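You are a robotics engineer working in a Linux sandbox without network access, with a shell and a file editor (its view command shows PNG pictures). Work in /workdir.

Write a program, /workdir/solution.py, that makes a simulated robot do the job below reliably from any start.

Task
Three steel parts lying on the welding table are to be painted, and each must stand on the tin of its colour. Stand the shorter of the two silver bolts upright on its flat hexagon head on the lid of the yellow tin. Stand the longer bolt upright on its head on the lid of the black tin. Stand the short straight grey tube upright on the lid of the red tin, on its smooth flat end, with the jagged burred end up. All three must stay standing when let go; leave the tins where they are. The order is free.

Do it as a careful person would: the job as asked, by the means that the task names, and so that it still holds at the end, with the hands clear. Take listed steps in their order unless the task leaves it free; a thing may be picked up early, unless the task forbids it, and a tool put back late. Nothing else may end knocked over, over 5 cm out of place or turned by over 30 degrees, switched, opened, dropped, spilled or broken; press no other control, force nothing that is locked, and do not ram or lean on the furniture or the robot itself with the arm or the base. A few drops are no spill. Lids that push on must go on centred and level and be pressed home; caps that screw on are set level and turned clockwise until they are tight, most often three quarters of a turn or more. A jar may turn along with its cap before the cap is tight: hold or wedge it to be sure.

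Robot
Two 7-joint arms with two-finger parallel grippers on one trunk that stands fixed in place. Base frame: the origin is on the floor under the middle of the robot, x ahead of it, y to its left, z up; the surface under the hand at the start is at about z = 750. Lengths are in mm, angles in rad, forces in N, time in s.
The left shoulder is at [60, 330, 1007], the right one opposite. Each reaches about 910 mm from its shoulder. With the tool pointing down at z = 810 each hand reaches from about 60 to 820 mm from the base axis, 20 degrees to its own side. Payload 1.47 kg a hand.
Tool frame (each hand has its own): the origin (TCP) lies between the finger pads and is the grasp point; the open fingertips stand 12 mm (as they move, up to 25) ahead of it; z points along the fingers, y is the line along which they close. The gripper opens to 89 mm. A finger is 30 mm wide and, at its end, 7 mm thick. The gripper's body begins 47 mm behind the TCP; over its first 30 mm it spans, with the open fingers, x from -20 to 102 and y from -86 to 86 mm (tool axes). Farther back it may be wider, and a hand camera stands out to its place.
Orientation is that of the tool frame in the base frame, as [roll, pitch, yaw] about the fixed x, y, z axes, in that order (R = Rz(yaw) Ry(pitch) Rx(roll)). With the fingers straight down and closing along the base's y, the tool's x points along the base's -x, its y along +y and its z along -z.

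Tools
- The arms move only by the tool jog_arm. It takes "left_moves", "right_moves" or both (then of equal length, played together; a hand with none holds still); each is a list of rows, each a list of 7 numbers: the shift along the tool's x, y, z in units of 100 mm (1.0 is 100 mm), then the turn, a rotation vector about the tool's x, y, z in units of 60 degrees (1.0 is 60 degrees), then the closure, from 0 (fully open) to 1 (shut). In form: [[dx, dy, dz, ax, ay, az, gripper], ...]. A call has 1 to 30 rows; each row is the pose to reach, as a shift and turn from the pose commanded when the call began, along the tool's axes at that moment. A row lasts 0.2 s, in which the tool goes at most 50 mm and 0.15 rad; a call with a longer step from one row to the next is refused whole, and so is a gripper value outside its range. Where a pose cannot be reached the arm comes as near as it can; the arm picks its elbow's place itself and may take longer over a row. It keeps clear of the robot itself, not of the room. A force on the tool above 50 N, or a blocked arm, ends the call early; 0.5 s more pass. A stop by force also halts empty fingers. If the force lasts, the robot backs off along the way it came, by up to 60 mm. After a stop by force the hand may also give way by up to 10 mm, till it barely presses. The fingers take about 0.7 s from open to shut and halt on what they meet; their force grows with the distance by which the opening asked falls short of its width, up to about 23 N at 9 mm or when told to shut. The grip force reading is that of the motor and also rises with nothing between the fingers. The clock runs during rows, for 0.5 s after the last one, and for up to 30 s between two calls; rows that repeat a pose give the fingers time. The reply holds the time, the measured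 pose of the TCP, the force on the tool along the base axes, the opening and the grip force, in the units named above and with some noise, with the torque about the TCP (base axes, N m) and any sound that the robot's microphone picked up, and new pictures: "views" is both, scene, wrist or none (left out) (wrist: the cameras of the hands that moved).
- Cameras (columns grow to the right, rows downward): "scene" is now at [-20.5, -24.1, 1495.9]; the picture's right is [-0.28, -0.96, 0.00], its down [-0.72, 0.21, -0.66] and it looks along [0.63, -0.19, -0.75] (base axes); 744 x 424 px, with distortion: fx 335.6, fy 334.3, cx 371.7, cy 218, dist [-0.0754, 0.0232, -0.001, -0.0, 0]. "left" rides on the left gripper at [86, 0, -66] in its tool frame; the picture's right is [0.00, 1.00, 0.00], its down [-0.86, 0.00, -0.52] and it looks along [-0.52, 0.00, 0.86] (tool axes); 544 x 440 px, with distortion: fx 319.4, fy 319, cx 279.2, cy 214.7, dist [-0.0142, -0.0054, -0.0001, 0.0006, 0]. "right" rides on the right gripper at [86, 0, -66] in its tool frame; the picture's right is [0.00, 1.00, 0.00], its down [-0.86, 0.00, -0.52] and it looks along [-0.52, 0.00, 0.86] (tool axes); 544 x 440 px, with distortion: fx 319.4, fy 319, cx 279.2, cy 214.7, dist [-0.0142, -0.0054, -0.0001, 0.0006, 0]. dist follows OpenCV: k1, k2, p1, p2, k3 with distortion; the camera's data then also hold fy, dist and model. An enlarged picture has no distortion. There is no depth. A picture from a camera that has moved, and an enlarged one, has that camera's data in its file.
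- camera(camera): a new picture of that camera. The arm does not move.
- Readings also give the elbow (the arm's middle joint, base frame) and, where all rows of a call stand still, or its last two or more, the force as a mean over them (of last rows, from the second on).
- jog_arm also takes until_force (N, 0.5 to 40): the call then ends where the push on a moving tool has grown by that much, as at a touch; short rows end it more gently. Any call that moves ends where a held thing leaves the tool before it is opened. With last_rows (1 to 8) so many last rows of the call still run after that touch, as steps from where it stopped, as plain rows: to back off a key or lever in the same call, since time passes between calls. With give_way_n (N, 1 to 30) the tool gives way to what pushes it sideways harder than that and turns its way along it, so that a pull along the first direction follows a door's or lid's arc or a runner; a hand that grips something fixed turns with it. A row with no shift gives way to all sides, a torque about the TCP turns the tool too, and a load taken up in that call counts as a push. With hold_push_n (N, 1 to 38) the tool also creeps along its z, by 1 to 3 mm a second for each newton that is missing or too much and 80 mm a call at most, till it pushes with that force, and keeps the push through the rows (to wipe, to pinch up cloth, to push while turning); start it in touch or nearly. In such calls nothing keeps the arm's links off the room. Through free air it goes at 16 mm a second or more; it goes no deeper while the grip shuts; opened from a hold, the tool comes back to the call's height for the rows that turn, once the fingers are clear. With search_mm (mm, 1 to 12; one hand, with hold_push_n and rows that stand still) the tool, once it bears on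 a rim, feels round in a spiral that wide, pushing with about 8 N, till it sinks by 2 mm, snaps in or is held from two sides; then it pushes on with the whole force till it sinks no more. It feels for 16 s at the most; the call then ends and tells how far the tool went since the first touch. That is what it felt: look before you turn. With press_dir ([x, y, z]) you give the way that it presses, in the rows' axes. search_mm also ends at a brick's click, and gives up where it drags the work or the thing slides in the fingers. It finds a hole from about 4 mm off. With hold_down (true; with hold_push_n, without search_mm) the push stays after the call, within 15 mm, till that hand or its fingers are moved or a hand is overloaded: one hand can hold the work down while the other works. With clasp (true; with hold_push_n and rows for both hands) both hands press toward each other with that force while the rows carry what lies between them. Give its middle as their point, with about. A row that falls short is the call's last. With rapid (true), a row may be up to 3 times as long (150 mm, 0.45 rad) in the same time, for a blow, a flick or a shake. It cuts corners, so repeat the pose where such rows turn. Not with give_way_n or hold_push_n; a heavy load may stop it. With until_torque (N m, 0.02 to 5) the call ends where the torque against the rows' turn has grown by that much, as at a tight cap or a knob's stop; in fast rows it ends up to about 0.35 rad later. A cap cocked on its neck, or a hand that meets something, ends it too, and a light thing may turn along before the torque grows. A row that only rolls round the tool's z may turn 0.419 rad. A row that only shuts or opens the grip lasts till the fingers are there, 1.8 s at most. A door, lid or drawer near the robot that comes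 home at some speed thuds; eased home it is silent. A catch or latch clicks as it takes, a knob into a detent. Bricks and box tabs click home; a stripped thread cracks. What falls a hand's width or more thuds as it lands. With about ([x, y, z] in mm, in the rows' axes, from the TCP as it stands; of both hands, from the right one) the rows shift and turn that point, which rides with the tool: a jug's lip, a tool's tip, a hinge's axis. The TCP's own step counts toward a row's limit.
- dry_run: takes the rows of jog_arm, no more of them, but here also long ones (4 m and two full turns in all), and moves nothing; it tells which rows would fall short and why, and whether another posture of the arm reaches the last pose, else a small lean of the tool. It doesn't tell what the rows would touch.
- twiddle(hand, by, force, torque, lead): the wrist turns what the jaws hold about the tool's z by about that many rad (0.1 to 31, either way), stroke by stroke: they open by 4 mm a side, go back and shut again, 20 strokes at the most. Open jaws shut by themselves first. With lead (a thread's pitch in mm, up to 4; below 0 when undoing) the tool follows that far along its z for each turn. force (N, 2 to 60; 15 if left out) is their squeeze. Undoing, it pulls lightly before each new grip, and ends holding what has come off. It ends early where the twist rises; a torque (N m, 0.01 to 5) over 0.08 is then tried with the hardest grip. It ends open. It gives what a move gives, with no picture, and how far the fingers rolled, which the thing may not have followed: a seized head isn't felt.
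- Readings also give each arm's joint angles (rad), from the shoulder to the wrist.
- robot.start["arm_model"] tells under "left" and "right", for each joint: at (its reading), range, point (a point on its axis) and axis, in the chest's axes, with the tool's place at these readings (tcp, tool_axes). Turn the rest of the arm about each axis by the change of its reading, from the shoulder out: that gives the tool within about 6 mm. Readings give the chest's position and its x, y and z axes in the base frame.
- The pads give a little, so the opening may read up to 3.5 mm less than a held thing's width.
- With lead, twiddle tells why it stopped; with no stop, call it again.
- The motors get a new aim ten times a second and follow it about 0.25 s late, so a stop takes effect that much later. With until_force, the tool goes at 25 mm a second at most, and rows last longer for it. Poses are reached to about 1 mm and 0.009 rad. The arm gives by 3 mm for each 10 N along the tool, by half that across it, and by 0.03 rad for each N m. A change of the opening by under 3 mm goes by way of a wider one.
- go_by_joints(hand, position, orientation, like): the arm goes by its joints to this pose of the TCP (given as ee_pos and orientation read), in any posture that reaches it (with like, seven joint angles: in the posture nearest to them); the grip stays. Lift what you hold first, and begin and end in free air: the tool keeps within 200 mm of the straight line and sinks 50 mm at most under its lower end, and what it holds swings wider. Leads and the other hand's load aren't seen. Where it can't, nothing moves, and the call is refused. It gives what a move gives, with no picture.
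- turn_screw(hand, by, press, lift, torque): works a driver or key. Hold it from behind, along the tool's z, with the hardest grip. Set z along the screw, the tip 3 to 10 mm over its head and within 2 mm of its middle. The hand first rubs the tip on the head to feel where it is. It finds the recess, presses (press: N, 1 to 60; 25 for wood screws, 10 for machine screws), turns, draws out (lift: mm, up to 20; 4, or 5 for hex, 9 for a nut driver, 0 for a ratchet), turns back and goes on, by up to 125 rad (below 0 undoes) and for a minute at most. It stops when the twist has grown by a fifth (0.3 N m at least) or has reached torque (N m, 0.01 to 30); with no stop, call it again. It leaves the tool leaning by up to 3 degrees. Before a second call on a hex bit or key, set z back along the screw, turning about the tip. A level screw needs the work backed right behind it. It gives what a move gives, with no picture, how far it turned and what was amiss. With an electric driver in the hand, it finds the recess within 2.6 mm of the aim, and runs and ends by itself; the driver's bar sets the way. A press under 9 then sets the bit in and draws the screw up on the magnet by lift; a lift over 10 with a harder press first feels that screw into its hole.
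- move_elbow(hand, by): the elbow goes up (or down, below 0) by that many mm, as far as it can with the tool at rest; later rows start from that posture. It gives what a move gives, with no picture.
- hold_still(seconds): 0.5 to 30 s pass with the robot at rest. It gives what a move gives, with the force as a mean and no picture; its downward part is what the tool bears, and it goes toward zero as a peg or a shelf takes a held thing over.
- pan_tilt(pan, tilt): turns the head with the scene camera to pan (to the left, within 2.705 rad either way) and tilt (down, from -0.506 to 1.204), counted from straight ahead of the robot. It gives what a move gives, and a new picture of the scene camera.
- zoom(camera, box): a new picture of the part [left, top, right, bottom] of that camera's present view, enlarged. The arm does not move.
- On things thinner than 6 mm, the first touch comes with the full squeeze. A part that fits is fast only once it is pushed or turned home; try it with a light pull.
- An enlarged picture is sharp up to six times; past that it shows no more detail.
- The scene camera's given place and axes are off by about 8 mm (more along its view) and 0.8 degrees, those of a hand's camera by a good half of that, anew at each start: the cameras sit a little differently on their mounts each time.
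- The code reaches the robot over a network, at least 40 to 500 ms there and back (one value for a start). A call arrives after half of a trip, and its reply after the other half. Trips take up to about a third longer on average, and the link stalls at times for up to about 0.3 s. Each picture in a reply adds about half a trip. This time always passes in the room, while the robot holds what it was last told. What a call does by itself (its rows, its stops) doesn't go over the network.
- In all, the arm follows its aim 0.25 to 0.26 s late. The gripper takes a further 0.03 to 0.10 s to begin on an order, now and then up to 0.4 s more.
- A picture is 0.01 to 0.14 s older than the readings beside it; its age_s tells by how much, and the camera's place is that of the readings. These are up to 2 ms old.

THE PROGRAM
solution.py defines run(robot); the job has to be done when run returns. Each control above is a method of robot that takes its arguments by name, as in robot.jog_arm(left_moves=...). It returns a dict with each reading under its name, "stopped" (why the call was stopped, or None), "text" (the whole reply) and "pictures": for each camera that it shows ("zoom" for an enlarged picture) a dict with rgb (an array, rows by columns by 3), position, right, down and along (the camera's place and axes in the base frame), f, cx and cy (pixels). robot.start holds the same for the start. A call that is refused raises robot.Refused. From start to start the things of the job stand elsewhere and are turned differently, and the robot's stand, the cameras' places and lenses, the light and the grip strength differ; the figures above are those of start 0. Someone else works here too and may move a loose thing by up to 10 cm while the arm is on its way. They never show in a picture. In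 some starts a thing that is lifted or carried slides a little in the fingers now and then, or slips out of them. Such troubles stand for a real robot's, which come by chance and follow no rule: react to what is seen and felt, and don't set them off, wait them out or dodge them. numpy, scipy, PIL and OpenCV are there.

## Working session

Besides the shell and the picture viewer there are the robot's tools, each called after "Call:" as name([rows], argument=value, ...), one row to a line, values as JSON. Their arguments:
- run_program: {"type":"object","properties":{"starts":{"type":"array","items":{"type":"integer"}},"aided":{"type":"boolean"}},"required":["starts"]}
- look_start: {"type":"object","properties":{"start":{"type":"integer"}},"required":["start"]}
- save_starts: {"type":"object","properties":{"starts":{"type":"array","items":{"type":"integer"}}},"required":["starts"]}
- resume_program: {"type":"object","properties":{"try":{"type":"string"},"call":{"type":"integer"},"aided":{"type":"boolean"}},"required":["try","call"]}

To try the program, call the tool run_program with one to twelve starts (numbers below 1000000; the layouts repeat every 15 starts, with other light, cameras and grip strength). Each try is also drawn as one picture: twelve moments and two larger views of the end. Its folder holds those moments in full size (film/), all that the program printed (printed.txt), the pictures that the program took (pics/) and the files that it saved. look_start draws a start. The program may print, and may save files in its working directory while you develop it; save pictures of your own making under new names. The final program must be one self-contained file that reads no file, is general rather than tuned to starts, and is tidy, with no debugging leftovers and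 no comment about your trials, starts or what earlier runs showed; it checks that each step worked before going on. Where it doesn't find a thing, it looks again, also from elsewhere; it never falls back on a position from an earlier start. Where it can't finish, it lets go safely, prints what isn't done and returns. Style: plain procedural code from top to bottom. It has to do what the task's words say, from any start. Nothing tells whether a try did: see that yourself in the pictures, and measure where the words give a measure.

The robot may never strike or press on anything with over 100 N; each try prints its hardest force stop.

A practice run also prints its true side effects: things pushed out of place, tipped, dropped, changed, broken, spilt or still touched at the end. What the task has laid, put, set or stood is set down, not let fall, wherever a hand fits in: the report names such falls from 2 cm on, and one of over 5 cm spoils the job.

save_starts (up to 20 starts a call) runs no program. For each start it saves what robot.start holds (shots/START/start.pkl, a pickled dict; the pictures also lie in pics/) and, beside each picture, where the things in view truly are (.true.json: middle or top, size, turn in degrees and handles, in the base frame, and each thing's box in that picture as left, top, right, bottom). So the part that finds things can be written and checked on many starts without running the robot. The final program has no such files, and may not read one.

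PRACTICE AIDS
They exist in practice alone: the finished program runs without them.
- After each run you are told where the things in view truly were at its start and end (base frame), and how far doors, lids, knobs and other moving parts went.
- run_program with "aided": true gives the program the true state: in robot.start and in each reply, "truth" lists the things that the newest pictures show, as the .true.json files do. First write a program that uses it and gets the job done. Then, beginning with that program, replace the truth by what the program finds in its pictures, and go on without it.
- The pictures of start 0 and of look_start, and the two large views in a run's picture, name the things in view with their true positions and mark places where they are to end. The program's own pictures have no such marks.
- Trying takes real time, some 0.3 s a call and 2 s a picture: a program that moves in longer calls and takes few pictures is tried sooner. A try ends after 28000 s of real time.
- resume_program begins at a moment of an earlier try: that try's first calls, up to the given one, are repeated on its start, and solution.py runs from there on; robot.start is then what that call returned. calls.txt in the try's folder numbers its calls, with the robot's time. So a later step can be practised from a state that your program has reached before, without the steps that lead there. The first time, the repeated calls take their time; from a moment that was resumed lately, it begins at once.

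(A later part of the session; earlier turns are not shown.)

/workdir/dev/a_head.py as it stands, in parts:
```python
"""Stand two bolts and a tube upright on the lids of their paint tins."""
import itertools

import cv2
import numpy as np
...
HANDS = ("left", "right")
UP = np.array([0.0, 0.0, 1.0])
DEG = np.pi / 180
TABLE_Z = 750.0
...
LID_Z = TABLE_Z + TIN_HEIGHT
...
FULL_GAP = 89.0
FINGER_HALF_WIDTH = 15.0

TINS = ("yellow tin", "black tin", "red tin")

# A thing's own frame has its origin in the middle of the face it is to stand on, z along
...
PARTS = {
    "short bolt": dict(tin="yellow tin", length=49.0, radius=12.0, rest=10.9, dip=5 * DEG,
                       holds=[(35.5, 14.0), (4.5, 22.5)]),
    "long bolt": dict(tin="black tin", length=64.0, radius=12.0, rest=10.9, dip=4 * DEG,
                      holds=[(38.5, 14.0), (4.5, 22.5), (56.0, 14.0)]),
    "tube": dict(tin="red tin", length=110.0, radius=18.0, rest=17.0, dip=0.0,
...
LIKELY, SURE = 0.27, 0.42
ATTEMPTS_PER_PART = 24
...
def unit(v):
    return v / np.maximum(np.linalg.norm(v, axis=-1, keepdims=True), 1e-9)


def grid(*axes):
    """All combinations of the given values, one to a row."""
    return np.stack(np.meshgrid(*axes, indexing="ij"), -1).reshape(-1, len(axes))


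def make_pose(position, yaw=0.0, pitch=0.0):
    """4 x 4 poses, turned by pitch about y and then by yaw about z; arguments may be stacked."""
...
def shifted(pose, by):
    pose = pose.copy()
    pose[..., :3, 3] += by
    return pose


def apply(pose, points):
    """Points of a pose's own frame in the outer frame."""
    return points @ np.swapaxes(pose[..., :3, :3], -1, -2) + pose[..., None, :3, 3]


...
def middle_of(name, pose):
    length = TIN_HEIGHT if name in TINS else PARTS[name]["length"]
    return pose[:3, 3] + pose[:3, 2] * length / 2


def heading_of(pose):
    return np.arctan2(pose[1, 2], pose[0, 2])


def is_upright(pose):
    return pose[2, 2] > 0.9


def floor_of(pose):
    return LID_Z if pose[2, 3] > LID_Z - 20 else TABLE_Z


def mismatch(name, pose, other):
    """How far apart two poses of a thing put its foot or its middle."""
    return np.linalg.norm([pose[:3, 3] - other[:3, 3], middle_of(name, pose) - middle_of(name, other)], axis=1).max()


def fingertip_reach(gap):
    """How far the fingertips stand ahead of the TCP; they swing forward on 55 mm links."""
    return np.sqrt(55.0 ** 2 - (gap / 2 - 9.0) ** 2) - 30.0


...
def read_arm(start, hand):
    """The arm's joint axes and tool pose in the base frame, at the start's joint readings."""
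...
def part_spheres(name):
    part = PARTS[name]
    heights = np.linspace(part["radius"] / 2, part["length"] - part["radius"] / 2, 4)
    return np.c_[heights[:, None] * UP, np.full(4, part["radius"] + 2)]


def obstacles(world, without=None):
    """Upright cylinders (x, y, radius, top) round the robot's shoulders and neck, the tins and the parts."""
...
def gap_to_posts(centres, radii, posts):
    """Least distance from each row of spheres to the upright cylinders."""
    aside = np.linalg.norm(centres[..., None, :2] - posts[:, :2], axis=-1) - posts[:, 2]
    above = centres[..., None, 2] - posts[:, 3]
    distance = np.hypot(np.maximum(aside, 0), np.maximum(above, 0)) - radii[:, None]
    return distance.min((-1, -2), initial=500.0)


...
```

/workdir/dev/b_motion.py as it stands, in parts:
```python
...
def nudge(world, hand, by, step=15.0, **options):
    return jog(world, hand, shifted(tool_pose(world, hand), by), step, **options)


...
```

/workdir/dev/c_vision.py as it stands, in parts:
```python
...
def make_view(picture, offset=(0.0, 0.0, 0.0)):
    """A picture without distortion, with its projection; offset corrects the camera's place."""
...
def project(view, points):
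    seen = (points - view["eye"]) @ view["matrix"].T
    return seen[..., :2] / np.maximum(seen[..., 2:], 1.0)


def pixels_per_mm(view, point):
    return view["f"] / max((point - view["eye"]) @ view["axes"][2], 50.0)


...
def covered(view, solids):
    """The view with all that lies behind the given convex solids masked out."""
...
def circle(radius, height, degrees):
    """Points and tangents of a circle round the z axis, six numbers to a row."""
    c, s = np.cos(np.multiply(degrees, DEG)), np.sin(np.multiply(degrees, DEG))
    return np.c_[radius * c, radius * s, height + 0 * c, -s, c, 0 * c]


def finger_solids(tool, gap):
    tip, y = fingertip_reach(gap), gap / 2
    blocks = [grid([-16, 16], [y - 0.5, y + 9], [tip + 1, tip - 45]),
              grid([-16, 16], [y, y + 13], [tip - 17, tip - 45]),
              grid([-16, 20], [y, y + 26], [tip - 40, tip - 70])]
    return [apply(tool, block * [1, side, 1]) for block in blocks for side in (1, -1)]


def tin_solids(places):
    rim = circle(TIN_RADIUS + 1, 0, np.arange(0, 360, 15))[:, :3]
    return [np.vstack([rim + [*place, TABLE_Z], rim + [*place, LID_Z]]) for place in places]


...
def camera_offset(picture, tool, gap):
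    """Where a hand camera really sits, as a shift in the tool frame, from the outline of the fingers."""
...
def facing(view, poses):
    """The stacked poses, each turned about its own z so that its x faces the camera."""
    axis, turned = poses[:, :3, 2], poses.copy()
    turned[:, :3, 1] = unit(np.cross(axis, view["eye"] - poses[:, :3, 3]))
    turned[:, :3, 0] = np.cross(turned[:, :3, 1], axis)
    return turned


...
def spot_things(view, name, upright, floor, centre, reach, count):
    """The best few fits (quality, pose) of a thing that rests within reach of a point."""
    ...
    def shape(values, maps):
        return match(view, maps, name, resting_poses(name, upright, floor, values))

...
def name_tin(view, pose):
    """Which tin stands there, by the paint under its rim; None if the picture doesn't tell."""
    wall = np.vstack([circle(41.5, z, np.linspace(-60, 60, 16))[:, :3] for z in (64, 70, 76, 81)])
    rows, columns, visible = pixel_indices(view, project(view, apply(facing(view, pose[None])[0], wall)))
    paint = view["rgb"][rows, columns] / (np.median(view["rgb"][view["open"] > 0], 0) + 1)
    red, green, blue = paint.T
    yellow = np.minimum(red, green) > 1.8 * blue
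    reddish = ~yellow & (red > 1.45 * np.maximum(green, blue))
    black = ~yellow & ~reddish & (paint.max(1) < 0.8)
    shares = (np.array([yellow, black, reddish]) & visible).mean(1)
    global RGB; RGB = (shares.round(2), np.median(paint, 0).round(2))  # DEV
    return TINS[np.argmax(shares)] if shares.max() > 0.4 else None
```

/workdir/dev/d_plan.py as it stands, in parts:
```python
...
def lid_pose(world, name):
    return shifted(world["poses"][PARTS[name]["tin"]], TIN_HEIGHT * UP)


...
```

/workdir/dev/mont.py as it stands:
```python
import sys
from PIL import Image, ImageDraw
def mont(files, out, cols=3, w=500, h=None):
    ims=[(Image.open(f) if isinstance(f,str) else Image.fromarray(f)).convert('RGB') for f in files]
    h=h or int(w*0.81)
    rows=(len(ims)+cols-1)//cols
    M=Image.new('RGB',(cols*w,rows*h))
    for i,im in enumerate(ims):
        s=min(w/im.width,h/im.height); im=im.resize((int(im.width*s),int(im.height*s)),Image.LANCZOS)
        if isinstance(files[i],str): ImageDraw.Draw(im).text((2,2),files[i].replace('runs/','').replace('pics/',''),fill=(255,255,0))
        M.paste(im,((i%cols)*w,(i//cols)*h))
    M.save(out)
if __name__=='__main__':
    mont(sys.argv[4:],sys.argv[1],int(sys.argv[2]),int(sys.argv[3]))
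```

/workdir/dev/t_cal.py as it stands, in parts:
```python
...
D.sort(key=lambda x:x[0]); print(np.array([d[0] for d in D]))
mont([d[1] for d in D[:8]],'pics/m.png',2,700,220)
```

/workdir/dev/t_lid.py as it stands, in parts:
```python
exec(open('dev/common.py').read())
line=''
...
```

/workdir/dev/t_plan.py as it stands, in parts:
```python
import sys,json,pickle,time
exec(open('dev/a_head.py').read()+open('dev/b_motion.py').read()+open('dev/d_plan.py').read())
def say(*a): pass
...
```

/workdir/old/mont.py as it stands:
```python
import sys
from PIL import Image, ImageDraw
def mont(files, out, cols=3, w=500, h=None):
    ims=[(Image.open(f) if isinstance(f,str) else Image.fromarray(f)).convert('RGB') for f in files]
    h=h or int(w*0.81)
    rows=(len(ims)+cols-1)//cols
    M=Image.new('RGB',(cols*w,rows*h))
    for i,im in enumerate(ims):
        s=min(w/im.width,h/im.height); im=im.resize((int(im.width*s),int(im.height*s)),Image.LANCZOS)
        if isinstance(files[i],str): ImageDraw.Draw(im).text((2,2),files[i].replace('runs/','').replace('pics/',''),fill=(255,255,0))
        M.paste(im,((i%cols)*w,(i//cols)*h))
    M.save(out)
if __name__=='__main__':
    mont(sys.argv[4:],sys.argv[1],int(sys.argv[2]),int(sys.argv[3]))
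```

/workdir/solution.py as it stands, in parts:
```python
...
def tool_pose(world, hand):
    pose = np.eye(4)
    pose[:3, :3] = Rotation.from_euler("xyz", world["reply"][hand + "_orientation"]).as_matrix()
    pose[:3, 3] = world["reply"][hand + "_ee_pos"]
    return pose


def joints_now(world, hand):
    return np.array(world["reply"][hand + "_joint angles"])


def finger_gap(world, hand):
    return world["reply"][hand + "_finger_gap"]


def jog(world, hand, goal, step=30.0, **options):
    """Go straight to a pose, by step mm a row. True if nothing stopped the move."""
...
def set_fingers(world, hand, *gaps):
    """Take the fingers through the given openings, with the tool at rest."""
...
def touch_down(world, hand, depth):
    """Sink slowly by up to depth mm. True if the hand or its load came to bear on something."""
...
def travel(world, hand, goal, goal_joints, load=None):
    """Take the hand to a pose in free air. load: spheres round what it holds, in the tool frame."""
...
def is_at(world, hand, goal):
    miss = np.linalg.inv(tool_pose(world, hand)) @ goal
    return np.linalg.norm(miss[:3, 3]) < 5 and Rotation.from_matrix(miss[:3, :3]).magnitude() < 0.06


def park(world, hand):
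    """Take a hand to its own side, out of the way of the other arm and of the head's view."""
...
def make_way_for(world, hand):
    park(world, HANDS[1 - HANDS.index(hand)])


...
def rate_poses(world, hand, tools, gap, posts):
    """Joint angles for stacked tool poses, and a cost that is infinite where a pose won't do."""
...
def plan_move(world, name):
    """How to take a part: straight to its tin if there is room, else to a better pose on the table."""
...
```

```bash
cd /workdir; sed -i 's/paint.max(1) < 0.8)/paint.max(1) < 0.74)/' dev/c_vision.py
cat > dev/e_look.py <<'E'


# ---------------------------------------------------------------- looking

def view_from(world, camera, picture):
    """A camera's picture as a view from its corrected place, with the fingers masked out."""
    if camera == "scene":
        return make_view(picture, world["offsets"][camera])
    tool = tool_pose(world, camera)
    view = make_view(picture, tool[:3, :3] @ world["offsets"][camera])
    return covered(view, finger_solids(tool, finger_gap(world, camera)))


def glance(world, hand):
    return view_from(world, hand, world["robot"].camera(camera=hand)["pictures"][hand])


def zoom_on(world, camera, picture, point, half):
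    """A new, enlarged view of what lies within half mm of a point in the camera's picture."""
    view = view_from(world, camera, picture)
    size = np.array(view["open"].shape[::-1])
    extent = size * min(0.5, half * pixels_per_mm(view, point) / size[1])
    centre = np.clip(project(view, point), extent, size - extent)
    box = np.rint([*(centre - extent), *(centre + extent)]).astype(int).tolist()
    return view_from(world, camera, world["robot"].zoom(camera=camera, box=box)["pictures"]["zoom"])


def head_look(world, point, half):
    for hand in HANDS:
        park(world, hand)
    return zoom_on(world, "scene", world["head picture"], point, half)


def hand_look(world, point, half, slant, without, tried):
    """An enlarged view of a point from a hand, about slant off the vertical and not from where it was tried."""
    yaws, tilts = grid(np.arange(0, 360, 20) * DEG, np.arange(-60, 61, 15) * DEG).T
    eyes = make_pose(point, yaws, np.pi + tilts) @ make_pose([0, 0, -300.0])
    goals = eyes @ make_pose([0, 0, 0], 0, CAMERA_TILT) @ make_pose(-CAMERA_PLACE)
    sight_lines = np.linspace(point, eyes[:, :3, 3], 16, axis=1)[:, 2:]
    sight_room = gap_to_posts(sight_lines, np.zeros(14), obstacles(world, without))
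    drawback = 8 * np.abs(np.abs(tilts) - slant) + np.maximum(0, 50 - sight_room) / 6
    for eye in tried:
        drawback += np.maximum(0, 200 - np.linalg.norm(eyes[:, :3, 3] - eye, axis=1)) / 25
    for _ in range(3):
        options = []
        for hand in HANDS:
            joints, cost = rate_poses(world, hand, goals, FULL_GAP, obstacles(world))
            cost += drawback + 0.5 * np.linalg.norm(joints - joints_now(world, hand), axis=1)
            cost[goals[:, 2, 3] < LID_Z + 60] = np.inf
            options.append((cost.min(), hand, np.argmin(cost), joints))
        cost, hand, best, joints = min(options)
        if not np.isfinite(cost):
            break
        make_way_for(world, hand)
        if travel(world, hand, goals[best], joints[best]):
            set_fingers(world, hand, FULL_GAP)
            tried.append(eyes[best, :3, 3])
            picture = world["robot"].camera(camera=hand)["pictures"][hand]
            calibrate(world, hand, picture)
            return zoom_on(world, hand, picture, point, half)
        world["shunned"][hand].append(goals[best])
    return None


def calibrate(world, hand, picture):
    """Improve the place of a hand's camera from its picture, till that place is well known."""
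    if world["calibration"][hand] < 0.6:
        offset, quality = camera_offset(picture, tool_pose(world, hand), finger_gap(world, hand))
        say("calibrate", hand, offset.round(1), round(quality, 2))  # DEV
        if quality > world["calibration"][hand]:
            world["offsets"][hand], world["calibration"][hand] = offset, quality


def sightings(world, view, name, centre, reach):
    """Likely fits (quality, pose) of a thing near a point, the best first, however it may rest."""
    count = 3 + reach // 100
    if name in TINS:
        fits = [fit for fit in spot_things(view, name, True, TABLE_Z, centre, reach, count)
                if name_tin(view, fit[1]) == name]
    else:
        tins = [world["poses"][tin][:2, 3] for tin in TINS if tin in world["poses"]]
        table_view = covered(view, tin_solids(tins))
        fits = []
        for upright in (False, True):
            fits += spot_things(table_view, name, upright, TABLE_Z, centre, reach, count)
            for place in tins:
                if np.abs(place - centre).max() < reach + 20:
                    fits += spot_things(view, name, upright, LID_Z, place, 40, 3)
    fits = sorted(fits, key=lambda fit: -fit[0])
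    note(world, view, name, centre, reach, fits)  # DEV
    return [fit for fit in fits if fit[0] > LIKELY]


def inspect(world, name, guess):
    """Look closely at where a thing seems to be. True if it is there; its pose is then noted."""
    middle, tried = middle_of(name, guess), []
    for _ in range(3):
        view = hand_look(world, middle, 105, 45 * DEG * is_upright(guess), name, tried)
        fits = sightings(world, view, name, middle[:2], 56) if view else []
        if fits and fits[0][0] > SURE:
            world["poses"][name] = fits[0][1]
            world["first places"].setdefault(name, middle_of(name, fits[0][1])[:2])
            return True
        if not fits and len(tried) != 1:
            break
    return False


def search(world, name, near):
    """Look for a thing all over the table, beginning near a place: with the head, then with the hands."""
    def by_distance(places):
        return sorted(places, key=lambda place: np.linalg.norm(place - near))

    leads = []
    for place in [near] + by_distance(grid([330, 590, 880], [-380, 0, 380])):
        leads += sightings(world, head_look(world, np.r_[place, TABLE_Z + 20], 170), name, place, 260)
        if any(quality > SURE + 0.08 for quality, _ in leads):
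            break
    for _, pose in sorted(leads, key=lambda fit: -fit[0])[:3]:
        if inspect(world, name, pose):
            if name in TINS:
                world["head errors"].append(world["offsets"]["scene"] + (world["poses"][name] - pose)[:3, 3])
                world["offsets"]["scene"] = np.mean(world["head errors"], 0)
            return True

    tins = [world["poses"][tin][:2, 3] for tin in TINS if tin in world["poses"]]
    hidden = [place + 90 * unit(place) for place in tins]
    for place in [near] + by_distance(hidden) + by_distance(grid(range(300, 1000, 200), range(-400, 401, 200))):
        view = hand_look(world, np.r_[place, TABLE_Z], 150, 15 * DEG, name, [])
        fits = sightings(world, view, name, place, 160) if view else []
        if fits and inspect(world, name, fits[0][1]):
            return True
    return False


def is_still_there(world, name):
    """Whether the head sees a thing in its noted pose."""
    pose = world["poses"][name]
    middle = middle_of(name, pose)
    fits = sightings(world, head_look(world, middle, 110), name, middle[:2], 28)
    return (bool(fits) and fits[0][0] > SURE - 0.06 and fits[0][1][:3, 2] @ pose[:3, 2] > 0.96
            and mismatch(name, fits[0][1], pose) < 14)


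def survey(world):
    """Bring the noted poses of all things up to date; what can't be found is left out."""
    for name in (*TINS, *PARTS):
        near = world["last places"].get(name, np.array([560.0, 80.0]))
        if name in world["poses"]:
            if is_still_there(world, name) or inspect(world, name, world["poses"][name]):
                continue
            near = middle_of(name, world["poses"].pop(name))[:2]
        if world["vain searches"][name] < 2 and not search(world, name, near):
            world["vain searches"][name] += 1


def refit(world, hand, name, tolerance):
    """Correct a thing's pose from where the hand is. False if it isn't seen within tolerance of its place."""
    pose, view = world["poses"][name], glance(world, hand)
    reach = 60 if name in TINS else 20
    fits = spot_things(view, name, is_upright(pose), floor_of(pose), middle_of(name, pose)[:2], reach, 5)
    note(world, view, name, middle_of(name, pose)[:2], reach, fits)  # DEV
    quality, seen = max(fits, key=lambda fit: fit[0] + 0.1 * (mismatch(name, fit[1], pose) < tolerance))
    if quality < 0.2 or mismatch(name, seen, pose) >= tolerance:
        return False
    world["poses"][name] = seen
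    return True
E
cat > dev/f_main.py <<'E'


# ---------------------------------------------------------------- handling

def is_holding(world, hand, grip):
    return (abs(finger_gap(world, hand) - grip["width"] + 1) < 4 and world["reply"][hand + "_grasp_force"] > 4
            and "left the tool" not in (world["reply"]["stopped"] or ""))


def let_go(world, hand, grip, upright):
    """Open gently and draw the hand clear: back from a standing part, up from a lying one."""
    set_fingers(world, hand, grip["width"] + 1, grip["width"] + 7, grip["opening"])
    nudge(world, hand, 65 * (-tool_pose(world, hand)[:3, 2] if upright else UP))


def take(world, name, plan):
    """Close the hand on a part. True if it then holds the part; if not, the hand is drawn clear."""
    hand, grip, pose = plan["hand"], plan["grip"], plan["take"]["pose"]
    upright = is_upright(pose)
    make_way_for(world, hand)
    set_fingers(world, hand, grip["opening"])
    if not travel(world, hand, shifted(pose @ grip["pose"], (100 if upright else 60) * UP), plan["take"]["joints"]):
        world["shunned"][hand].append(pose @ grip["pose"])
        return False
    if not upright:
        if not refit(world, hand, name, 18):
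            return False
        pose = world["poses"][name]
    goal = pose @ grip["pose"]
    ready = (jog(world, hand, shifted(goal, (90 if upright else 45) * UP), step=5.0, until_force=5.0)
             and jog(world, hand, shifted(goal, (0 if upright else 4) * UP), step=5.0, until_force=5.0))
    if ready and not upright:
        if touch_down(world, hand, 14):
            stretch = (fingertip_reach(grip["width"]) - fingertip_reach(grip["opening"])) * -goal[2, 2]
            goal[2, 3] = tool_pose(world, hand)[2, 3] + stretch + 1.2
        ready = jog(world, hand, goal) and refit(world, hand, name, 7)
    if ready and is_at(world, hand, goal):
        set_fingers(world, hand, grip["width"] + 8, 0)
        if is_holding(world, hand, grip):
            return True
        set_fingers(world, hand, grip["opening"])
    let_go(world, hand, grip, upright)
    return False


def carry(world, name, plan, way):
    """Bring the held part over the pose in which it is to be put. True if it is still held there."""
    hand, grip = plan["hand"], plan["grip"]
    load = part_spheres(name)
    load[:, :3] = apply(np.linalg.inv(grip["pose"]), load[:, :3])
    hover = shifted(way["pose"] @ grip["pose"], 40 * UP)
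    for steady in (True, False):
        arrived = travel(world, hand, hover, way["joints"], load, steady)
        if arrived or not is_holding(world, hand, grip):
            break
    return arrived and is_holding(world, hand, grip)


def set_down(world, name, plan, way):
    """Put the held part on the table or on its tin, and let go once it bears there. True if that was done."""
    hand, grip, target = plan["hand"], plan["grip"], way["pose"].copy()
    tin = PARTS[name]["tin"] if way is plan["put"] and is_upright(target) else None
    if not carry(world, name, plan, way):
        return False
    if tin:
        if not refit(world, hand, tin, 20):
            return False
        target[:2, 3] = world["poses"][tin][:2, 3]
    goal = target @ grip["pose"]
    bears = (jog(world, hand, shifted(goal, 12 * UP), step=4.0, until_force=5.0) and touch_down(world, hand, 22)
             and np.linalg.norm(tool_pose(world, hand)[:2, 3] - goal[:2, 3]) < 6)
    say("bears", bears, "dz", round(tool_pose(world, hand)[2, 3] - goal[2, 3], 1))  # DEV
    if not bears or not is_holding(world, hand, grip) or (tin and not refit(world, hand, tin, 14)):
        return False
    held(world, name, hand, grip)  # DEV
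    let_go(world, hand, grip, is_upright(target))
    world["poses"][name] = target
    return True


def move_part(world, name, plan):
    """Carry out a plan. A part that can't be put where it is to go is laid back; one that slips out is left."""
    hand, grip = plan["hand"], plan["grip"]
    show_plan(world, name, plan)  # DEV
    if not take(world, name, plan):
        say("TAKE FAILED")  # DEV
        world["last places"][name] = middle_of(name, world["poses"][name])[:2]
        inspect(world, name, world["poses"][name])
        return
    back = dict(plan["take"], pose=plan["take"]["pose"] if is_upright(plan["take"]["pose"]) else world["poses"][name])
    del world["poses"][name]
    world["fallen"].discard(name)
    for way in (plan["put"], back):
        if set_down(world, name, plan, way):
            return
        if not is_holding(world, hand, grip):
            break
        say("SET DOWN FAILED")  # DEV
        world["shunned"][hand].append(way["pose"] @ grip["pose"])
    else:
        touch_down(world, hand, tool_pose(world, hand)[2, 3] - TABLE_Z)
    say("LOST", name, tool_pose(world, hand)[:3, 3].round())  # DEV
    last = tool_pose(world, hand) @ np.linalg.inv(grip["pose"])
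    world["last places"][name] = middle_of(name, last)[:2]
    world["fallen"].add(name)
    let_go(world, hand, grip, is_upright(last))


def is_done(world, name):
    """Whether a part was last seen standing well on the lid of its tin, and was set there."""
    if name not in world["poses"] or PARTS[name]["tin"] not in world["poses"] or name in world["fallen"]:
        return False
    return is_upright(world["poses"][name]) and mismatch(name, world["poses"][name], lid_pose(world, name)) < 20


def next_move(world):
    """The next part to move and its plan. The farthest tin comes first, so no hand reaches past a standing part."""
    names = [name for name in PARTS if name in world["poses"] and PARTS[name]["tin"] in world["poses"]
             and not is_done(world, name) and world["attempts"][name] < ATTEMPTS_PER_PART]
    for name in sorted(names, key=lambda name: -lid_pose(world, name)[0, 3]):
        plan = plan_move(world, name)
        if plan:
            return name, plan
        say("NO PLAN", name)  # DEV
    return None, None


# ---------------------------------------------------------------- the job

def run(robot):
    world = {
        "robot": robot,
        "reply": robot.pan_tilt(pan=0.0, tilt=0.9),
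        "arms": {hand: read_arm(robot.start, hand) for hand in HANDS},
        "closure": dict.fromkeys(HANDS, 0.0),
        "parked": set(),
        "shunned": {hand: [] for hand in HANDS},
        "offsets": dict.fromkeys(("scene", *HANDS), np.zeros(3)),
        "calibration": dict.fromkeys(HANDS, 0.0),
        "head errors": [],
        "poses": {},
        "first places": {},
        "last places": {},
        "fallen": set(),
        "attempts": Counter(),
        "vain searches": Counter(),
    }
    world["head picture"] = world["reply"]["pictures"]["scene"]

    while True:
        survey(world)
        name, plan = next_move(world)
        if plan is None:
            break
        world["attempts"][name] += 1
        move_part(world, name, plan)

    for hand in HANDS:
        park(world, hand)
    for name, part in PARTS.items():
        if not is_done(world, name):
            print(f"Not done: the {name} was not seen standing on the {part['tin']}.")
E
python3 - <<'E'
s=open('dev/a_head.py').read()
s=s.replace("import itertools\n","import itertools\nfrom collections import Counter\n")
s=s.replace("FINGER_HALF_WIDTH = 15.0\n","FINGER_HALF_WIDTH = 15.0\nCAMERA_PLACE = np.array([86.0, 0.0, -66.0])\nCAMERA_TILT = 31.2 * DEG\n")
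open('dev/a_head.py','w').write(s)
E
cat > dev/z_dev.py <<'E'


import pickle, sys, time, traceback
NAMES={'40 mm hex bolt':'short bolt','55 mm hex bolt':'long bolt','tube stub':'tube','black enamel tin':'black tin','yellow enamel tin':'yellow tin','primer tin':'red tin'}
REC=[]; LINES=[]; TRUTH={}; LAST={}
np.set_printoptions(precision=2,suppress=True,linewidth=250,legacy='1.25' if np.__version__[0]=='2' else False)
def say(*a): LINES.append('%6.1f '%LAST.get('clock',0)+' '.join(map(str,a)))
class Spy:
    def __init__(s,r): s.r=r; s.start=r.start; s.Refused=r.Refused
    def __getattr__(s,k):
        def f(**kw):
            try: r=getattr(s.r,k)(**kw)
            except s.Refused as e: say('refused',k,str(e)[:200]); raise
            if 'clock' in r: LAST['clock']=r['clock']
            if r.get('pictures'):
                LAST['cam']=kw.get('camera','scene'); TRUTH.clear(); TRUTH.update({NAMES[t['name']]:t for t in r.get('truth') or [] if t['name'] in NAMES})
            return r
        return f
def log(world, hand, what, goal=None):
    r=world['reply']; s=''
    if goal is not None:
        m=np.linalg.inv(tool_pose(world,hand))@goal
        s='miss %.1f %.3f'%(np.linalg.norm(m[:3,3]),Rotation.from_matrix(m[:3,:3]).magnitude())
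    say('   .',hand[0],what,r[hand+'_ee_pos'],s,'gap',r[hand+'_finger_gap'],r[hand+'_grasp_force'],'F',r[hand+'_contact_force'],'q',np.round(joints_now(world,hand),2),(r['stopped'] or '')[:110],'THUD' if 'thud' in r['text'] else '')
def brief(name,p):
    return '%s %s%s'%(middle_of(name,p)[:2].round().astype(int),'up' if is_upright(p) else '%d'%(heading_of(p)/DEG),' lid' if floor_of(p)>800 else '')
def note(world,view,name,centre,reach,fits):
    f=sys._getframe(1); tag=f.f_code.co_name
    if tag=='sightings': tag=f.f_back.f_code.co_name
    if tag=='refit': tag+=str(f.f_locals['tolerance'])
    t=TRUTH.get(name)
    err=' TRUE %s yaw %d tilt %d'%(np.round(t['centre']).astype(int),t['yaw'],t.get('tilt',0)) if t else ''
    say('#%d'%len(REC),tag,LAST['cam'],name,'; '.join('%.2f %s'%(q,brief(name,p)) for q,p in fits[:2]),err)
    v=dict(view); v['rgb']=cv2.imencode('.png',view['rgb'])[1]; v['open']=cv2.imencode('.png',view['open'])[1]
    REC.append(dict(tag=tag,cam=LAST['cam'],name=name,view=v,centre=centre,reach=reach,fits=fits,truth=dict(TRUTH),poses=dict(world['poses'])))
def held(world,name,hand,grip):
    t=TRUTH.get(name); p=tool_pose(world,hand)@np.linalg.inv(grip['pose'])
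    if t and is_upright(p): say('held',name,np.round(t['centre']-middle_of(name,p),1),'tilt',t.get('tilt'))
def show_plan(world,name,p):
    g=p['grip']
    say('== PLAN',name,p['hand'],'STAND' if is_upright(p['put']['pose']) else 'lay','lean %d w%d'%(np.degrees(np.arcsin(-g['pose'][2,2])),g['width']),'cost %.1f'%p['cost'],brief(name,p['take']['pose']),'->',brief(name,p['put']['pose']))
job=run
def run(robot):
    t0=time.time()
    try: job(Spy(robot))
    except Exception: say('CRASH',traceback.format_exc()); print(traceback.format_exc()[-700:])
    finally:
        pickle.dump(REC,open('rec.pkl','wb')); open('log.txt','w').write('\n'.join(LINES)+'\n')
    print('clock %d real %d'%(LAST['clock'],time.time()-t0),{k:sum(k in l for l in LINES) for k in ('PLAN','LOST','FAILED','REFUSED')})
E
cat > dev/build.py <<'E'
import sys,re
s=''.join(open('dev/%s.py'%n).read() for n in ('a_head','b_motion','d_plan','c_vision','e_look','f_main'))
if sys.argv[1]=='final':
    s=''.join(l for l in s.splitlines(True) if '# DEV' not in l)
else:
    s+=open('dev/z_dev.py').read()
    for extra in sys.argv[2:]: s+=open('dev/%s.py'%extra).read()
compile(s,'solution.py','exec')
open('solution.py','w').write(s); print(s.count('\n'),'lines')
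E
python3 dev/build.py dev
```

```text
1207 lines
```

Call:
run_program(starts=[0,9,12], aided=true)

```text
start 0: the program ran to its end; ended at 1653 s after 1115 calls; force stops 0; side effects: none; picture: runs/005_start0/film.png
truly, at the start (base frame, mm): 40 mm hex bolt middle [554.0, -140.0, 759.0], turned -90.0 degrees; yellow enamel tin middle [862.0, -101.0, 800.0], turned 73.0 degrees; 55 mm hex bolt middle [562.0, 0.0, 759.0], turned -90.0 degrees; black enamel tin middle [681.0, -37.0, 800.0], turned -67.0 degrees; tube stub middle [465.0, 180.0, 767.0], turned -90.0 degrees; primer tin middle [765.0, 207.0, 800.0], turned 167.0 degrees
truly, at the end (base frame, mm): 40 mm hex bolt middle [861.0, -101.0, 874.0], turned -114.0 degrees; yellow enamel tin middle [862.0, -101.0, 800.0], turned 73.0 degrees; 55 mm hex bolt middle [562.0, 0.0, 759.0], turned -90.0 degrees; black enamel tin middle [681.0, -37.0, 800.0], turned -67.0 degrees; tube stub middle [724.0, 279.0, 767.0], turned -16.0 degrees; primer tin middle [765.0, 207.0, 800.0], turned 167.0 degrees
truly, parts that move: locking pliers lever turns from 0 (shut) to 30 (open) degrees: 0 at the start, 0 to 0 on the way, 0 at the end; locking pliers lever turns from 0 (shut) to 30 (open) degrees: 0 at the start, 0 to 0 on the way, 0 at the end; locking pliers lever turns from 0 (shut) to 30 (open) degrees: 0 at the start, 0 to 0 on the way, 0 at the end; locking pliers lever turns from 0 (shut) to 30 (open) degrees: 0 at the start, 0 to 0 on the way, 0 at the end; tube tote handle turns from 0 (shut) to 95 (open) degrees: 0 at the start, 0 to 0 on the way, 0 at the end
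Not done: the long bolt was not seen standing on the black tin.
Not done: the tube was not seen standing on the red tin.
clock 1649 real 3069 {'PLAN': 51, 'LOST': 2, 'FAILED': 47, 'REFUSED': 0}

start 9: the program ran to its end; ended at 1103 s after 684 calls; force stops 0; side effects: none; picture: runs/005_start9/film.png
truly, at the start (base frame, mm): 40 mm hex bolt middle [454.0, -140.0, 759.0], turned -90.0 degrees; yellow enamel tin middle [816.0, -127.0, 800.0], turned 145.0 degrees; 55 mm hex bolt middle [462.0, 0.0, 759.0], turned -90.0 degrees; black enamel tin middle [551.0, -133.0, 800.0], turned 33.0 degrees; tube stub middle [365.0, 180.0, 767.0], turned -90.0 degrees; primer tin middle [512.0, 128.0, 800.0], turned 173.0 degrees; tube handle middle [633.0, -386.0, 764.0], turned -148.0 degrees
truly, at the end (base frame, mm): 40 mm hex bolt middle [454.0, -140.0, 759.0], turned -90.0 degrees; yellow enamel tin middle [816.0, -127.0, 800.0], turned 145.0 degrees; 55 mm hex bolt middle [552.0, -134.0, 882.0], turned 134.0 degrees; black enamel tin middle [551.0, -133.0, 800.0], turned 33.0 degrees; tube stub middle [508.0, 133.0, 905.0], turned -121.0 degrees; primer tin middle [512.0, 128.0, 800.0], turned 173.0 degrees; tube handle middle [633.0, -386.0, 764.0], turned -148.0 degrees
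truly, parts that move: locking pliers lever turns from 0 (shut) to 30 (open) degrees: 0 at the start, 0 to 0 on the way, 0 at the end
Not done: the short bolt was not seen standing on the yellow tin.
clock 1097 real 1960 {'PLAN': 29, 'LOST': 2, 'FAILED': 25, 'REFUSED': 0}

start 12: the program ran to its end; ended at 1283 s after 1101 calls; force stops 0; side effects: bolt was dropped, not set down; picture: runs/005_start12/film.png
truly, at the start (base frame, mm): 40 mm hex bolt middle [404.0, -90.0, 759.0], turned -90.0 degrees; yellow enamel tin middle [613.0, -114.0, 800.0], turned 60.0 degrees; 55 mm hex bolt middle [412.0, 50.0, 759.0], turned -90.0 degrees; black enamel tin middle [780.0, -53.0, 800.0], turned 11.0 degrees; tube stub middle [315.0, 230.0, 767.0], turned -90.0 degrees; primer tin middle [647.0, 279.0, 800.0], turned 92.0 degrees; tube handle middle [583.0, -336.0, 764.0], turned -148.0 degrees
truly, at the end (base frame, mm): 40 mm hex bolt middle [515.0, -81.0, 759.0], turned -77.0 degrees; yellow enamel tin middle [613.0, -114.0, 800.0], turned 60.0 degrees; 55 mm hex bolt middle [781.0, -51.0, 882.0], turned -130.0 degrees; black enamel tin middle [780.0, -53.0, 800.0], turned 11.0 degrees; tube stub middle [378.0, 206.0, 767.0], turned -42.0 degrees; primer tin middle [647.0, 279.0, 800.0], turned 92.0 degrees; tube handle middle [583.0, -336.0, 764.0], turned -148.0 degrees; clevis arm middle [452.0, -705.0, 777.0], turned -86.0 degrees
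truly, parts that move: locking pliers lever turns from 0 (shut) to 30 (open) degrees: 0 at the start, 0 to 0 on the way, 0 at the end; locking pliers lever turns from 0 (shut) to 30 (open) degrees: 0 at the start, 0 to 0 on the way, 0 at the end; locking pliers lever turns from 0 (shut) to 30 (open) degrees: 0 at the start, 0 to 0 on the way, 0 at the end; locking pliers lever turns from 0 (shut) to 30 (open) degrees: 0 at the start, 0 to 0 on the way, 0 at the end
Not done: the short bolt was not seen standing on the yellow tin.
Not done: the tube was not seen standing on the red tin.
clock 1280 real 2596 {'PLAN': 49, 'LOST': 3, 'FAILED': 44, 'REFUSED': 0}
```

```bash
cd /workdir; for s in 9; do grep -v '   \. ' runs/005_start$s/log.txt | grep -v route | head -48 | cut -c1-190; done; echo; for s in 0 12; do grep -B3 FAILED runs/005_start$s/log.txt | grep '#' | awk 'NR%8==1' | cut -c1-190; done
```

```text
   7.4 #0 search scene yellow tin   TRUE [ 816 -127  800] yaw 145 tilt 0
   7.4 #1 search scene yellow tin   TRUE [ 816 -127  800] yaw 145 tilt 0
   7.4 #2 search scene yellow tin   TRUE [ 816 -127  800] yaw 145 tilt 0
   7.4 #3 search scene yellow tin   TRUE [ 816 -127  800] yaw 145 tilt 0
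   7.4 #4 search scene yellow tin 0.69 [ 805 -139] up  TRUE [ 816 -127  800] yaw 145 tilt 0
  14.3 calibrate right [0.2 1.5 1.6] 0.68
  14.3 #5 inspect right yellow tin 0.67 [ 816 -125] up  TRUE [ 816 -127  800] yaw 145 tilt 0
  18.3 #6 search scene black tin 0.70 [ 555 -134] up  TRUE [ 551 -133  800] yaw 33 tilt 0
  21.4 #7 inspect right black tin 0.74 [ 553 -132] up  TRUE [ 551 -133  800] yaw 33 tilt 0
  24.8 #8 search scene red tin 0.66 [510 128] up  TRUE [512 128 800] yaw 173 tilt 0
  28.3 calibrate left [ 1.4 -0.2 -6.7] 0.61
  28.3 #9 inspect left red tin 0.68 [512 127] up  TRUE [512 128 800] yaw 173 tilt 0
  32.2 #10 search scene short bolt 0.54 [ 457 -141] -2; 0.33 [ 473 -140] 2  TRUE [ 454 -140  759] yaw -90 tilt 95
  36.8 #11 inspect right short bolt 0.66 [ 456 -141] 1; 0.36 [ 457 -142] 173  TRUE [ 454 -140  759] yaw -90 tilt 95
  40.3 #12 search scene long bolt 0.62 [462  -1] 0; 0.35 [478  -1] 1  TRUE [462   0 759] yaw -90 tilt 94
  44.9 #13 inspect right long bolt 0.65 [463   0] 0; 0.43 [463   0] -169  TRUE [462   0 759] yaw -90 tilt 94
  48.4 #14 search scene tube 0.38 [808 296] 114; 0.36 [770 328] 163  TRUE [365 180 767] yaw -90 tilt 90
  48.4 #15 search scene tube 0.31 [485 -53] 104; 0.27 [491 111] 113 lid  TRUE [365 180 767] yaw -90 tilt 90
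  48.4 #16 search scene tube 0.66 [363 177] -179; 0.49 [366 177] 0  TRUE [365 180 767] yaw -90 tilt 90
  65.3 #17 inspect left tube 0.68 [366 180] -179; 0.50 [368 180] 1  TRUE [365 180 767] yaw -90 tilt 90
  65.3 == PLAN short bolt left lay lean -20 w14 cost 5.3 [ 456 -141] 1 -> [403 -60] -100
  74.6 #18 refit18 left short bolt 0.63 [ 454 -140] 1; 0.22 [ 444 -141] -3  TRUE [ 454 -140  759] yaw -90 tilt 95
  83.6 #19 refit7 left short bolt 0.03 [ 452 -140] 0; 0.03 [ 471 -141] 34  TRUE [ 454 -140  759] yaw -90 tilt 95
  86.3 TAKE FAILED
  91.5 #20 inspect left short bolt 0.67 [ 455 -141] 0; 0.36 [ 454 -141] 167  TRUE [ 454 -140  759] yaw -90 tilt 95
  95.1 #21 is_still_there scene yellow tin 0.75 [ 815 -125] up  TRUE [ 816 -127  800] yaw 145 tilt 0
  95.1 #22 is_still_there scene black tin 0.78 [ 554 -132] up  TRUE [ 551 -133  800] yaw 33 tilt 0
  95.1 #23 is_still_there scene red tin 0.75 [510 128] up  TRUE [512 128 800] yaw 173 tilt 0
  95.1 #24 is_still_there scene short bolt 0.67 [ 457 -141] 0; 0.29 [ 474 -140] 6  TRUE [ 454 -140  759] yaw -90 tilt 95
  95.1 #25 is_still_there scene long bolt 0.72 [461  -1] 0; 0.35 [481  -1] 4  TRUE [462   0 759] yaw -90 tilt 94
  95.1 #26 is_still_there scene tube 0.72 [362 177] 179; 0.53 [366 178] 1  TRUE [365 180 767] yaw -90 tilt 90
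  95.1 == PLAN short bolt left lay lean -20 w14 cost 5.2 [ 455 -141] 0 -> [403 -60] -100
 107.7 #27 refit18 left short bolt 0.63 [ 453 -141] 0; 0.14 [ 472 -145] 150  TRUE [ 454 -140  759] yaw -90 tilt 95
 116.8 #28 refit7 left short bolt 0.02 [ 453 -148] -129; 0.01 [ 468 -145] 37  TRUE [ 454 -140  759] yaw -90 tilt 95
 119.5 TAKE FAILED
 124.9 #29 inspect left short bolt 0.66 [ 455 -141] 0; 0.35 [ 455 -142] -164  TRUE [ 454 -140  759] yaw -90 tilt 95
 129.2 #30 is_still_there scene yellow tin 0.75 [ 815 -125] up  TRUE [ 816 -127  800] yaw 145 tilt 0
 129.2 #31 is_still_there scene black tin 0.78 [ 554 -132] up  TRUE [ 551 -133  800] yaw 33 tilt 0
 129.2 #32 is_still_there scene red tin 0.75 [510 128] up  TRUE [512 128 800] yaw 173 tilt 0
 129.2 #33 is_still_there scene short bolt 0.68 [ 457 -141] -1; 0.25 [ 474 -141] 8  TRUE [ 454 -140  759] yaw -90 tilt 95
 129.2 #34 is_still_there scene long bolt 0.72 [462  -1] 0; 0.35 [478  -1] 3  TRUE [462   0 759] yaw -90 tilt 94
 129.2 #35 is_still_there scene tube 0.71 [361 177] 179; 0.53 [366 178] 1  TRUE [365 180 767] yaw -90 tilt 90
 129.2 == PLAN short bolt left lay lean -20 w14 cost 5.2 [ 455 -141] 0 -> [403 -60] -100
 143.8 #36 refit18 left short bolt 0.65 [ 454 -140] 1; 0.10 [ 470 -141] 36  TRUE [ 454 -140  759] yaw -90 tilt 95
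 153.2 #37 refit7 left short bolt 0.03 [ 468 -133] 116; 0.02 [ 460 -152] -132  TRUE [ 454 -140  759] yaw -90 tilt 95
 155.8 TAKE FAILED
 161.6 #38 inspect left short bolt 0.67 [ 455 -141] 0; 0.43 [ 456 -141] 166  TRUE [ 454 -140  759] yaw -90 tilt 95
 165.9 #39 is_still_there scene yellow tin 0.75 [ 815 -125] up  TRUE [ 816 -127  800] yaw 145 tilt 0

 251.4 #63 refit7 left tube 0.40 [707 295] 51; 0.35 [744 285] 94  TRUE [724 279 767] yaw -16 tilt 90
 494.7 #135 refit7 left tube 0.45 [725 277] -104; 0.33 [729 294] -105  TRUE [724 279 767] yaw -16 tilt 90
 738.2 #207 refit7 left tube 0.44 [724 277] -104; 0.30 [730 297] -105  TRUE [724 279 767] yaw -16 tilt 90
 980.0 #279 refit7 right long bolt 0.05 [581   4] -32; 0.05 [560   1] 0  TRUE [562   0 759] yaw -90 tilt 94
1221.2 #351 refit7 right long bolt 0.06 [581   4] -31; 0.06 [552  10] 141  TRUE [562   0 759] yaw -90 tilt 94
1456.8 #423 refit7 right long bolt 0.06 [580   4] -32; 0.04 [565  -9] 21  TRUE [562   0 759] yaw -90 tilt 94
 213.4 #64 refit7 left tube 0.44 [379 206] 48; 0.34 [363 188] 46  TRUE [378 206 767] yaw -42 tilt 90
 383.7 #136 refit7 left tube 0.44 [379 206] 48; 0.33 [378 205] -132  TRUE [378 206 767] yaw -42 tilt 90
 550.3 #208 refit7 left tube 0.45 [379 206] 48; 0.35 [362 188] 47  TRUE [378 206 767] yaw -42 tilt 90
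 783.0 #298 refit7 left short bolt 0.06 [510 -74] 141; 0.04 [519 -90] -149  TRUE [515 -81 759] yaw -77 tilt 95
 987.7 #370 refit7 left short bolt 0.04 [531 -98] 86; 0.04 [512 -71] 134  TRUE [515 -81 759] yaw -77 tilt 95
1193.8 #442 refit7 left short bolt 0.05 [517 -90] -145; 0.01 [511 -71] 130  TRUE [515 -81 759] yaw -77 tilt 95
```

```bash
cd /workdir; cat > dev/common.py <<'E'
import sys,pickle,glob,re,time,os
sys.path.insert(0,'dev')
from mont import mont
exec(''.join(open('dev/%s.py'%n).read() for n in ('a_head','b_motion','d_plan','c_vision','e_look','f_main')))
np.set_printoptions(precision=2,suppress=True,linewidth=200,legacy='1.25')
def say(*a): pass
def note(*a): pass
def brief(name,p):
    return '%s %s%s'%(middle_of(name,p)[:2].round().astype(int),'up' if is_upright(p) else '%d'%(heading_of(p)/DEG),' lid' if floor_of(p)>800 else '')
def recs(pattern,tag='.',idx=None):
    for d in sorted(glob.glob('runs/'+pattern)):
        if not os.path.exists(d+'/rec.pkl'): continue
        for i,r in enumerate(pickle.load(open(d+'/rec.pkl','rb'))):
            if re.search(tag,r['tag']+' '+r['cam']+' '+r['name']) and (idx is None or i in idx):
                v=dict(r['view']); v['rgb']=cv2.imdecode(v['rgb'],-1); v['open']=cv2.imdecode(v['open'],-1)
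                r['id']=d[5:]+':%d'%i
                yield r,v
def draw(im,v,kind,pose,col=(0,255,0)):
    m=OUTLINES[kind]; f=facing(v,pose[None])[0]; h=(v['eye']-pose[:3,3])@pose[:3,2]
    for p,w,s in zip(project(v,apply(f,m['points'])),m['member']@m['weights'],m['shown']*(h-m['points'][:,2])>=0):
        if s and w>0 and abs(p).max()<1e4: cv2.circle(im,(int(round(p[0])),int(round(p[1]))),1,col,-1)
E
cat > dev/show.py <<'E'
exec(open('dev/common.py').read())
ims=[]
for a in sys.argv[3:]:
    pat,sel=a.split(':')
    num=re.fullmatch(r'[\d,]+',sel)
    for r,v in recs(pat,'.' if num else sel,set(map(int,sel.split(','))) if num else None):
        im=v['rgb'].copy(); im[cv2.Canny(v['open']*255,50,100)>0]=(255,0,255)
        if r['fits']: draw(im,v,r['name'],r['fits'][0][1])
        cv2.putText(im,r['id'][4:]+' '+r['tag'],(4,18),0,0.6,(255,255,0),2); ims.append(im)
w=int(sys.argv[2]); mont(ims,'pics/m.png',int(sys.argv[1]),w,int(w*max(i.shape[0]/i.shape[1] for i in ims)))
E
grep -h refit7 runs/005_start*/log.txt | awk '{k=$4" "$5" "$NF" "$(NF-2)" "$(NF-5); if(!(k in s)){s[k]=1; print}}' | cut -c1-170
python3 dev/show.py 4 470 005_start9:18,19 005_start0:63,135,279 005_start12:63,64,298
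```

```text
  87.9 #27 refit7 right short bolt 0.54 [ 557 -140] 0; 0.42 [ 567 -140] -4  TRUE [ 554 -140  759] yaw -90 tilt 95
 123.5 #35 refit7 right short bolt 0.62 [ 551 -136] -40; 0.39 [ 550 -135] 151  TRUE [ 552 -136  759] yaw -130 tilt 95
 163.6 #44 refit7 right short bolt 0.60 [ 551 -200] 148; 0.40 [ 552 -200] -47  TRUE [ 551 -199  759] yaw 67 tilt 95
 207.0 #54 refit7 left tube 0.39 [466 180] 0; 0.33 [466 181] 179  TRUE [465 180 767] yaw -90 tilt 90
 251.4 #63 refit7 left tube 0.40 [707 295] 51; 0.35 [744 285] 94  TRUE [724 279 767] yaw -16 tilt 90
 950.8 #270 refit7 right long bolt 0.12 [560   1] 0; 0.07 [556  12] 135  TRUE [562   0 759] yaw -90 tilt 94
  79.7 #28 refit7 right long bolt 0.57 [411  50] 0; 0.46 [410  50] -168  TRUE [412  50 759] yaw -90 tilt 94
 117.6 #38 refit7 left tube 0.49 [315 230] 178; 0.39 [317 238] 168  TRUE [315 230 767] yaw -90 tilt 90
 151.7 #47 refit7 left tube 0.52 [318 227] -179; 0.39 [307 227] -179  TRUE [318 228 767] yaw -90 tilt 90
 181.8 #55 refit7 left tube 0.43 [376 171] 40; 0.38 [375 171] -140  TRUE [375 171 767] yaw -50 tilt 90
 213.4 #64 refit7 left tube 0.44 [379 206] 48; 0.34 [363 188] 46  TRUE [378 206 767] yaw -42 tilt 90
 658.8 #253 refit7 left short bolt 0.55 [404 -90] 0; 0.35 [404 -94] 169  TRUE [404 -90 759] yaw -90 tilt 95
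 707.2 #271 refit7 left short bolt 0.02 [511 -70] 134; 0.02 [529 -77] 141  TRUE [515 -81 759] yaw -77 tilt 95
  83.6 #19 refit7 left short bolt 0.03 [ 452 -140] 0; 0.03 [ 471 -141] 34  TRUE [ 454 -140  759] yaw -90 tilt 95
 933.9 #243 refit7 left long bolt 0.57 [394  -8] 1; 0.44 [393  -8] -169  TRUE [394  -9 759] yaw -90 tilt 93
 980.5 #252 refit7 left long bolt 0.59 [437  30] -160; 0.41 [437  31] 9  TRUE [436  30 759] yaw 103 tilt 93
1021.4 #263 refit7 left long bolt 0.57 [424 -34] 144; 0.37 [425 -35] -33  TRUE [424 -34 759] yaw 61 tilt 93
1071.8 #273 refit7 right tube 0.43 [366 178] 0; 0.38 [365 178] -178  TRUE [365 180 767] yaw -90 tilt 90
```

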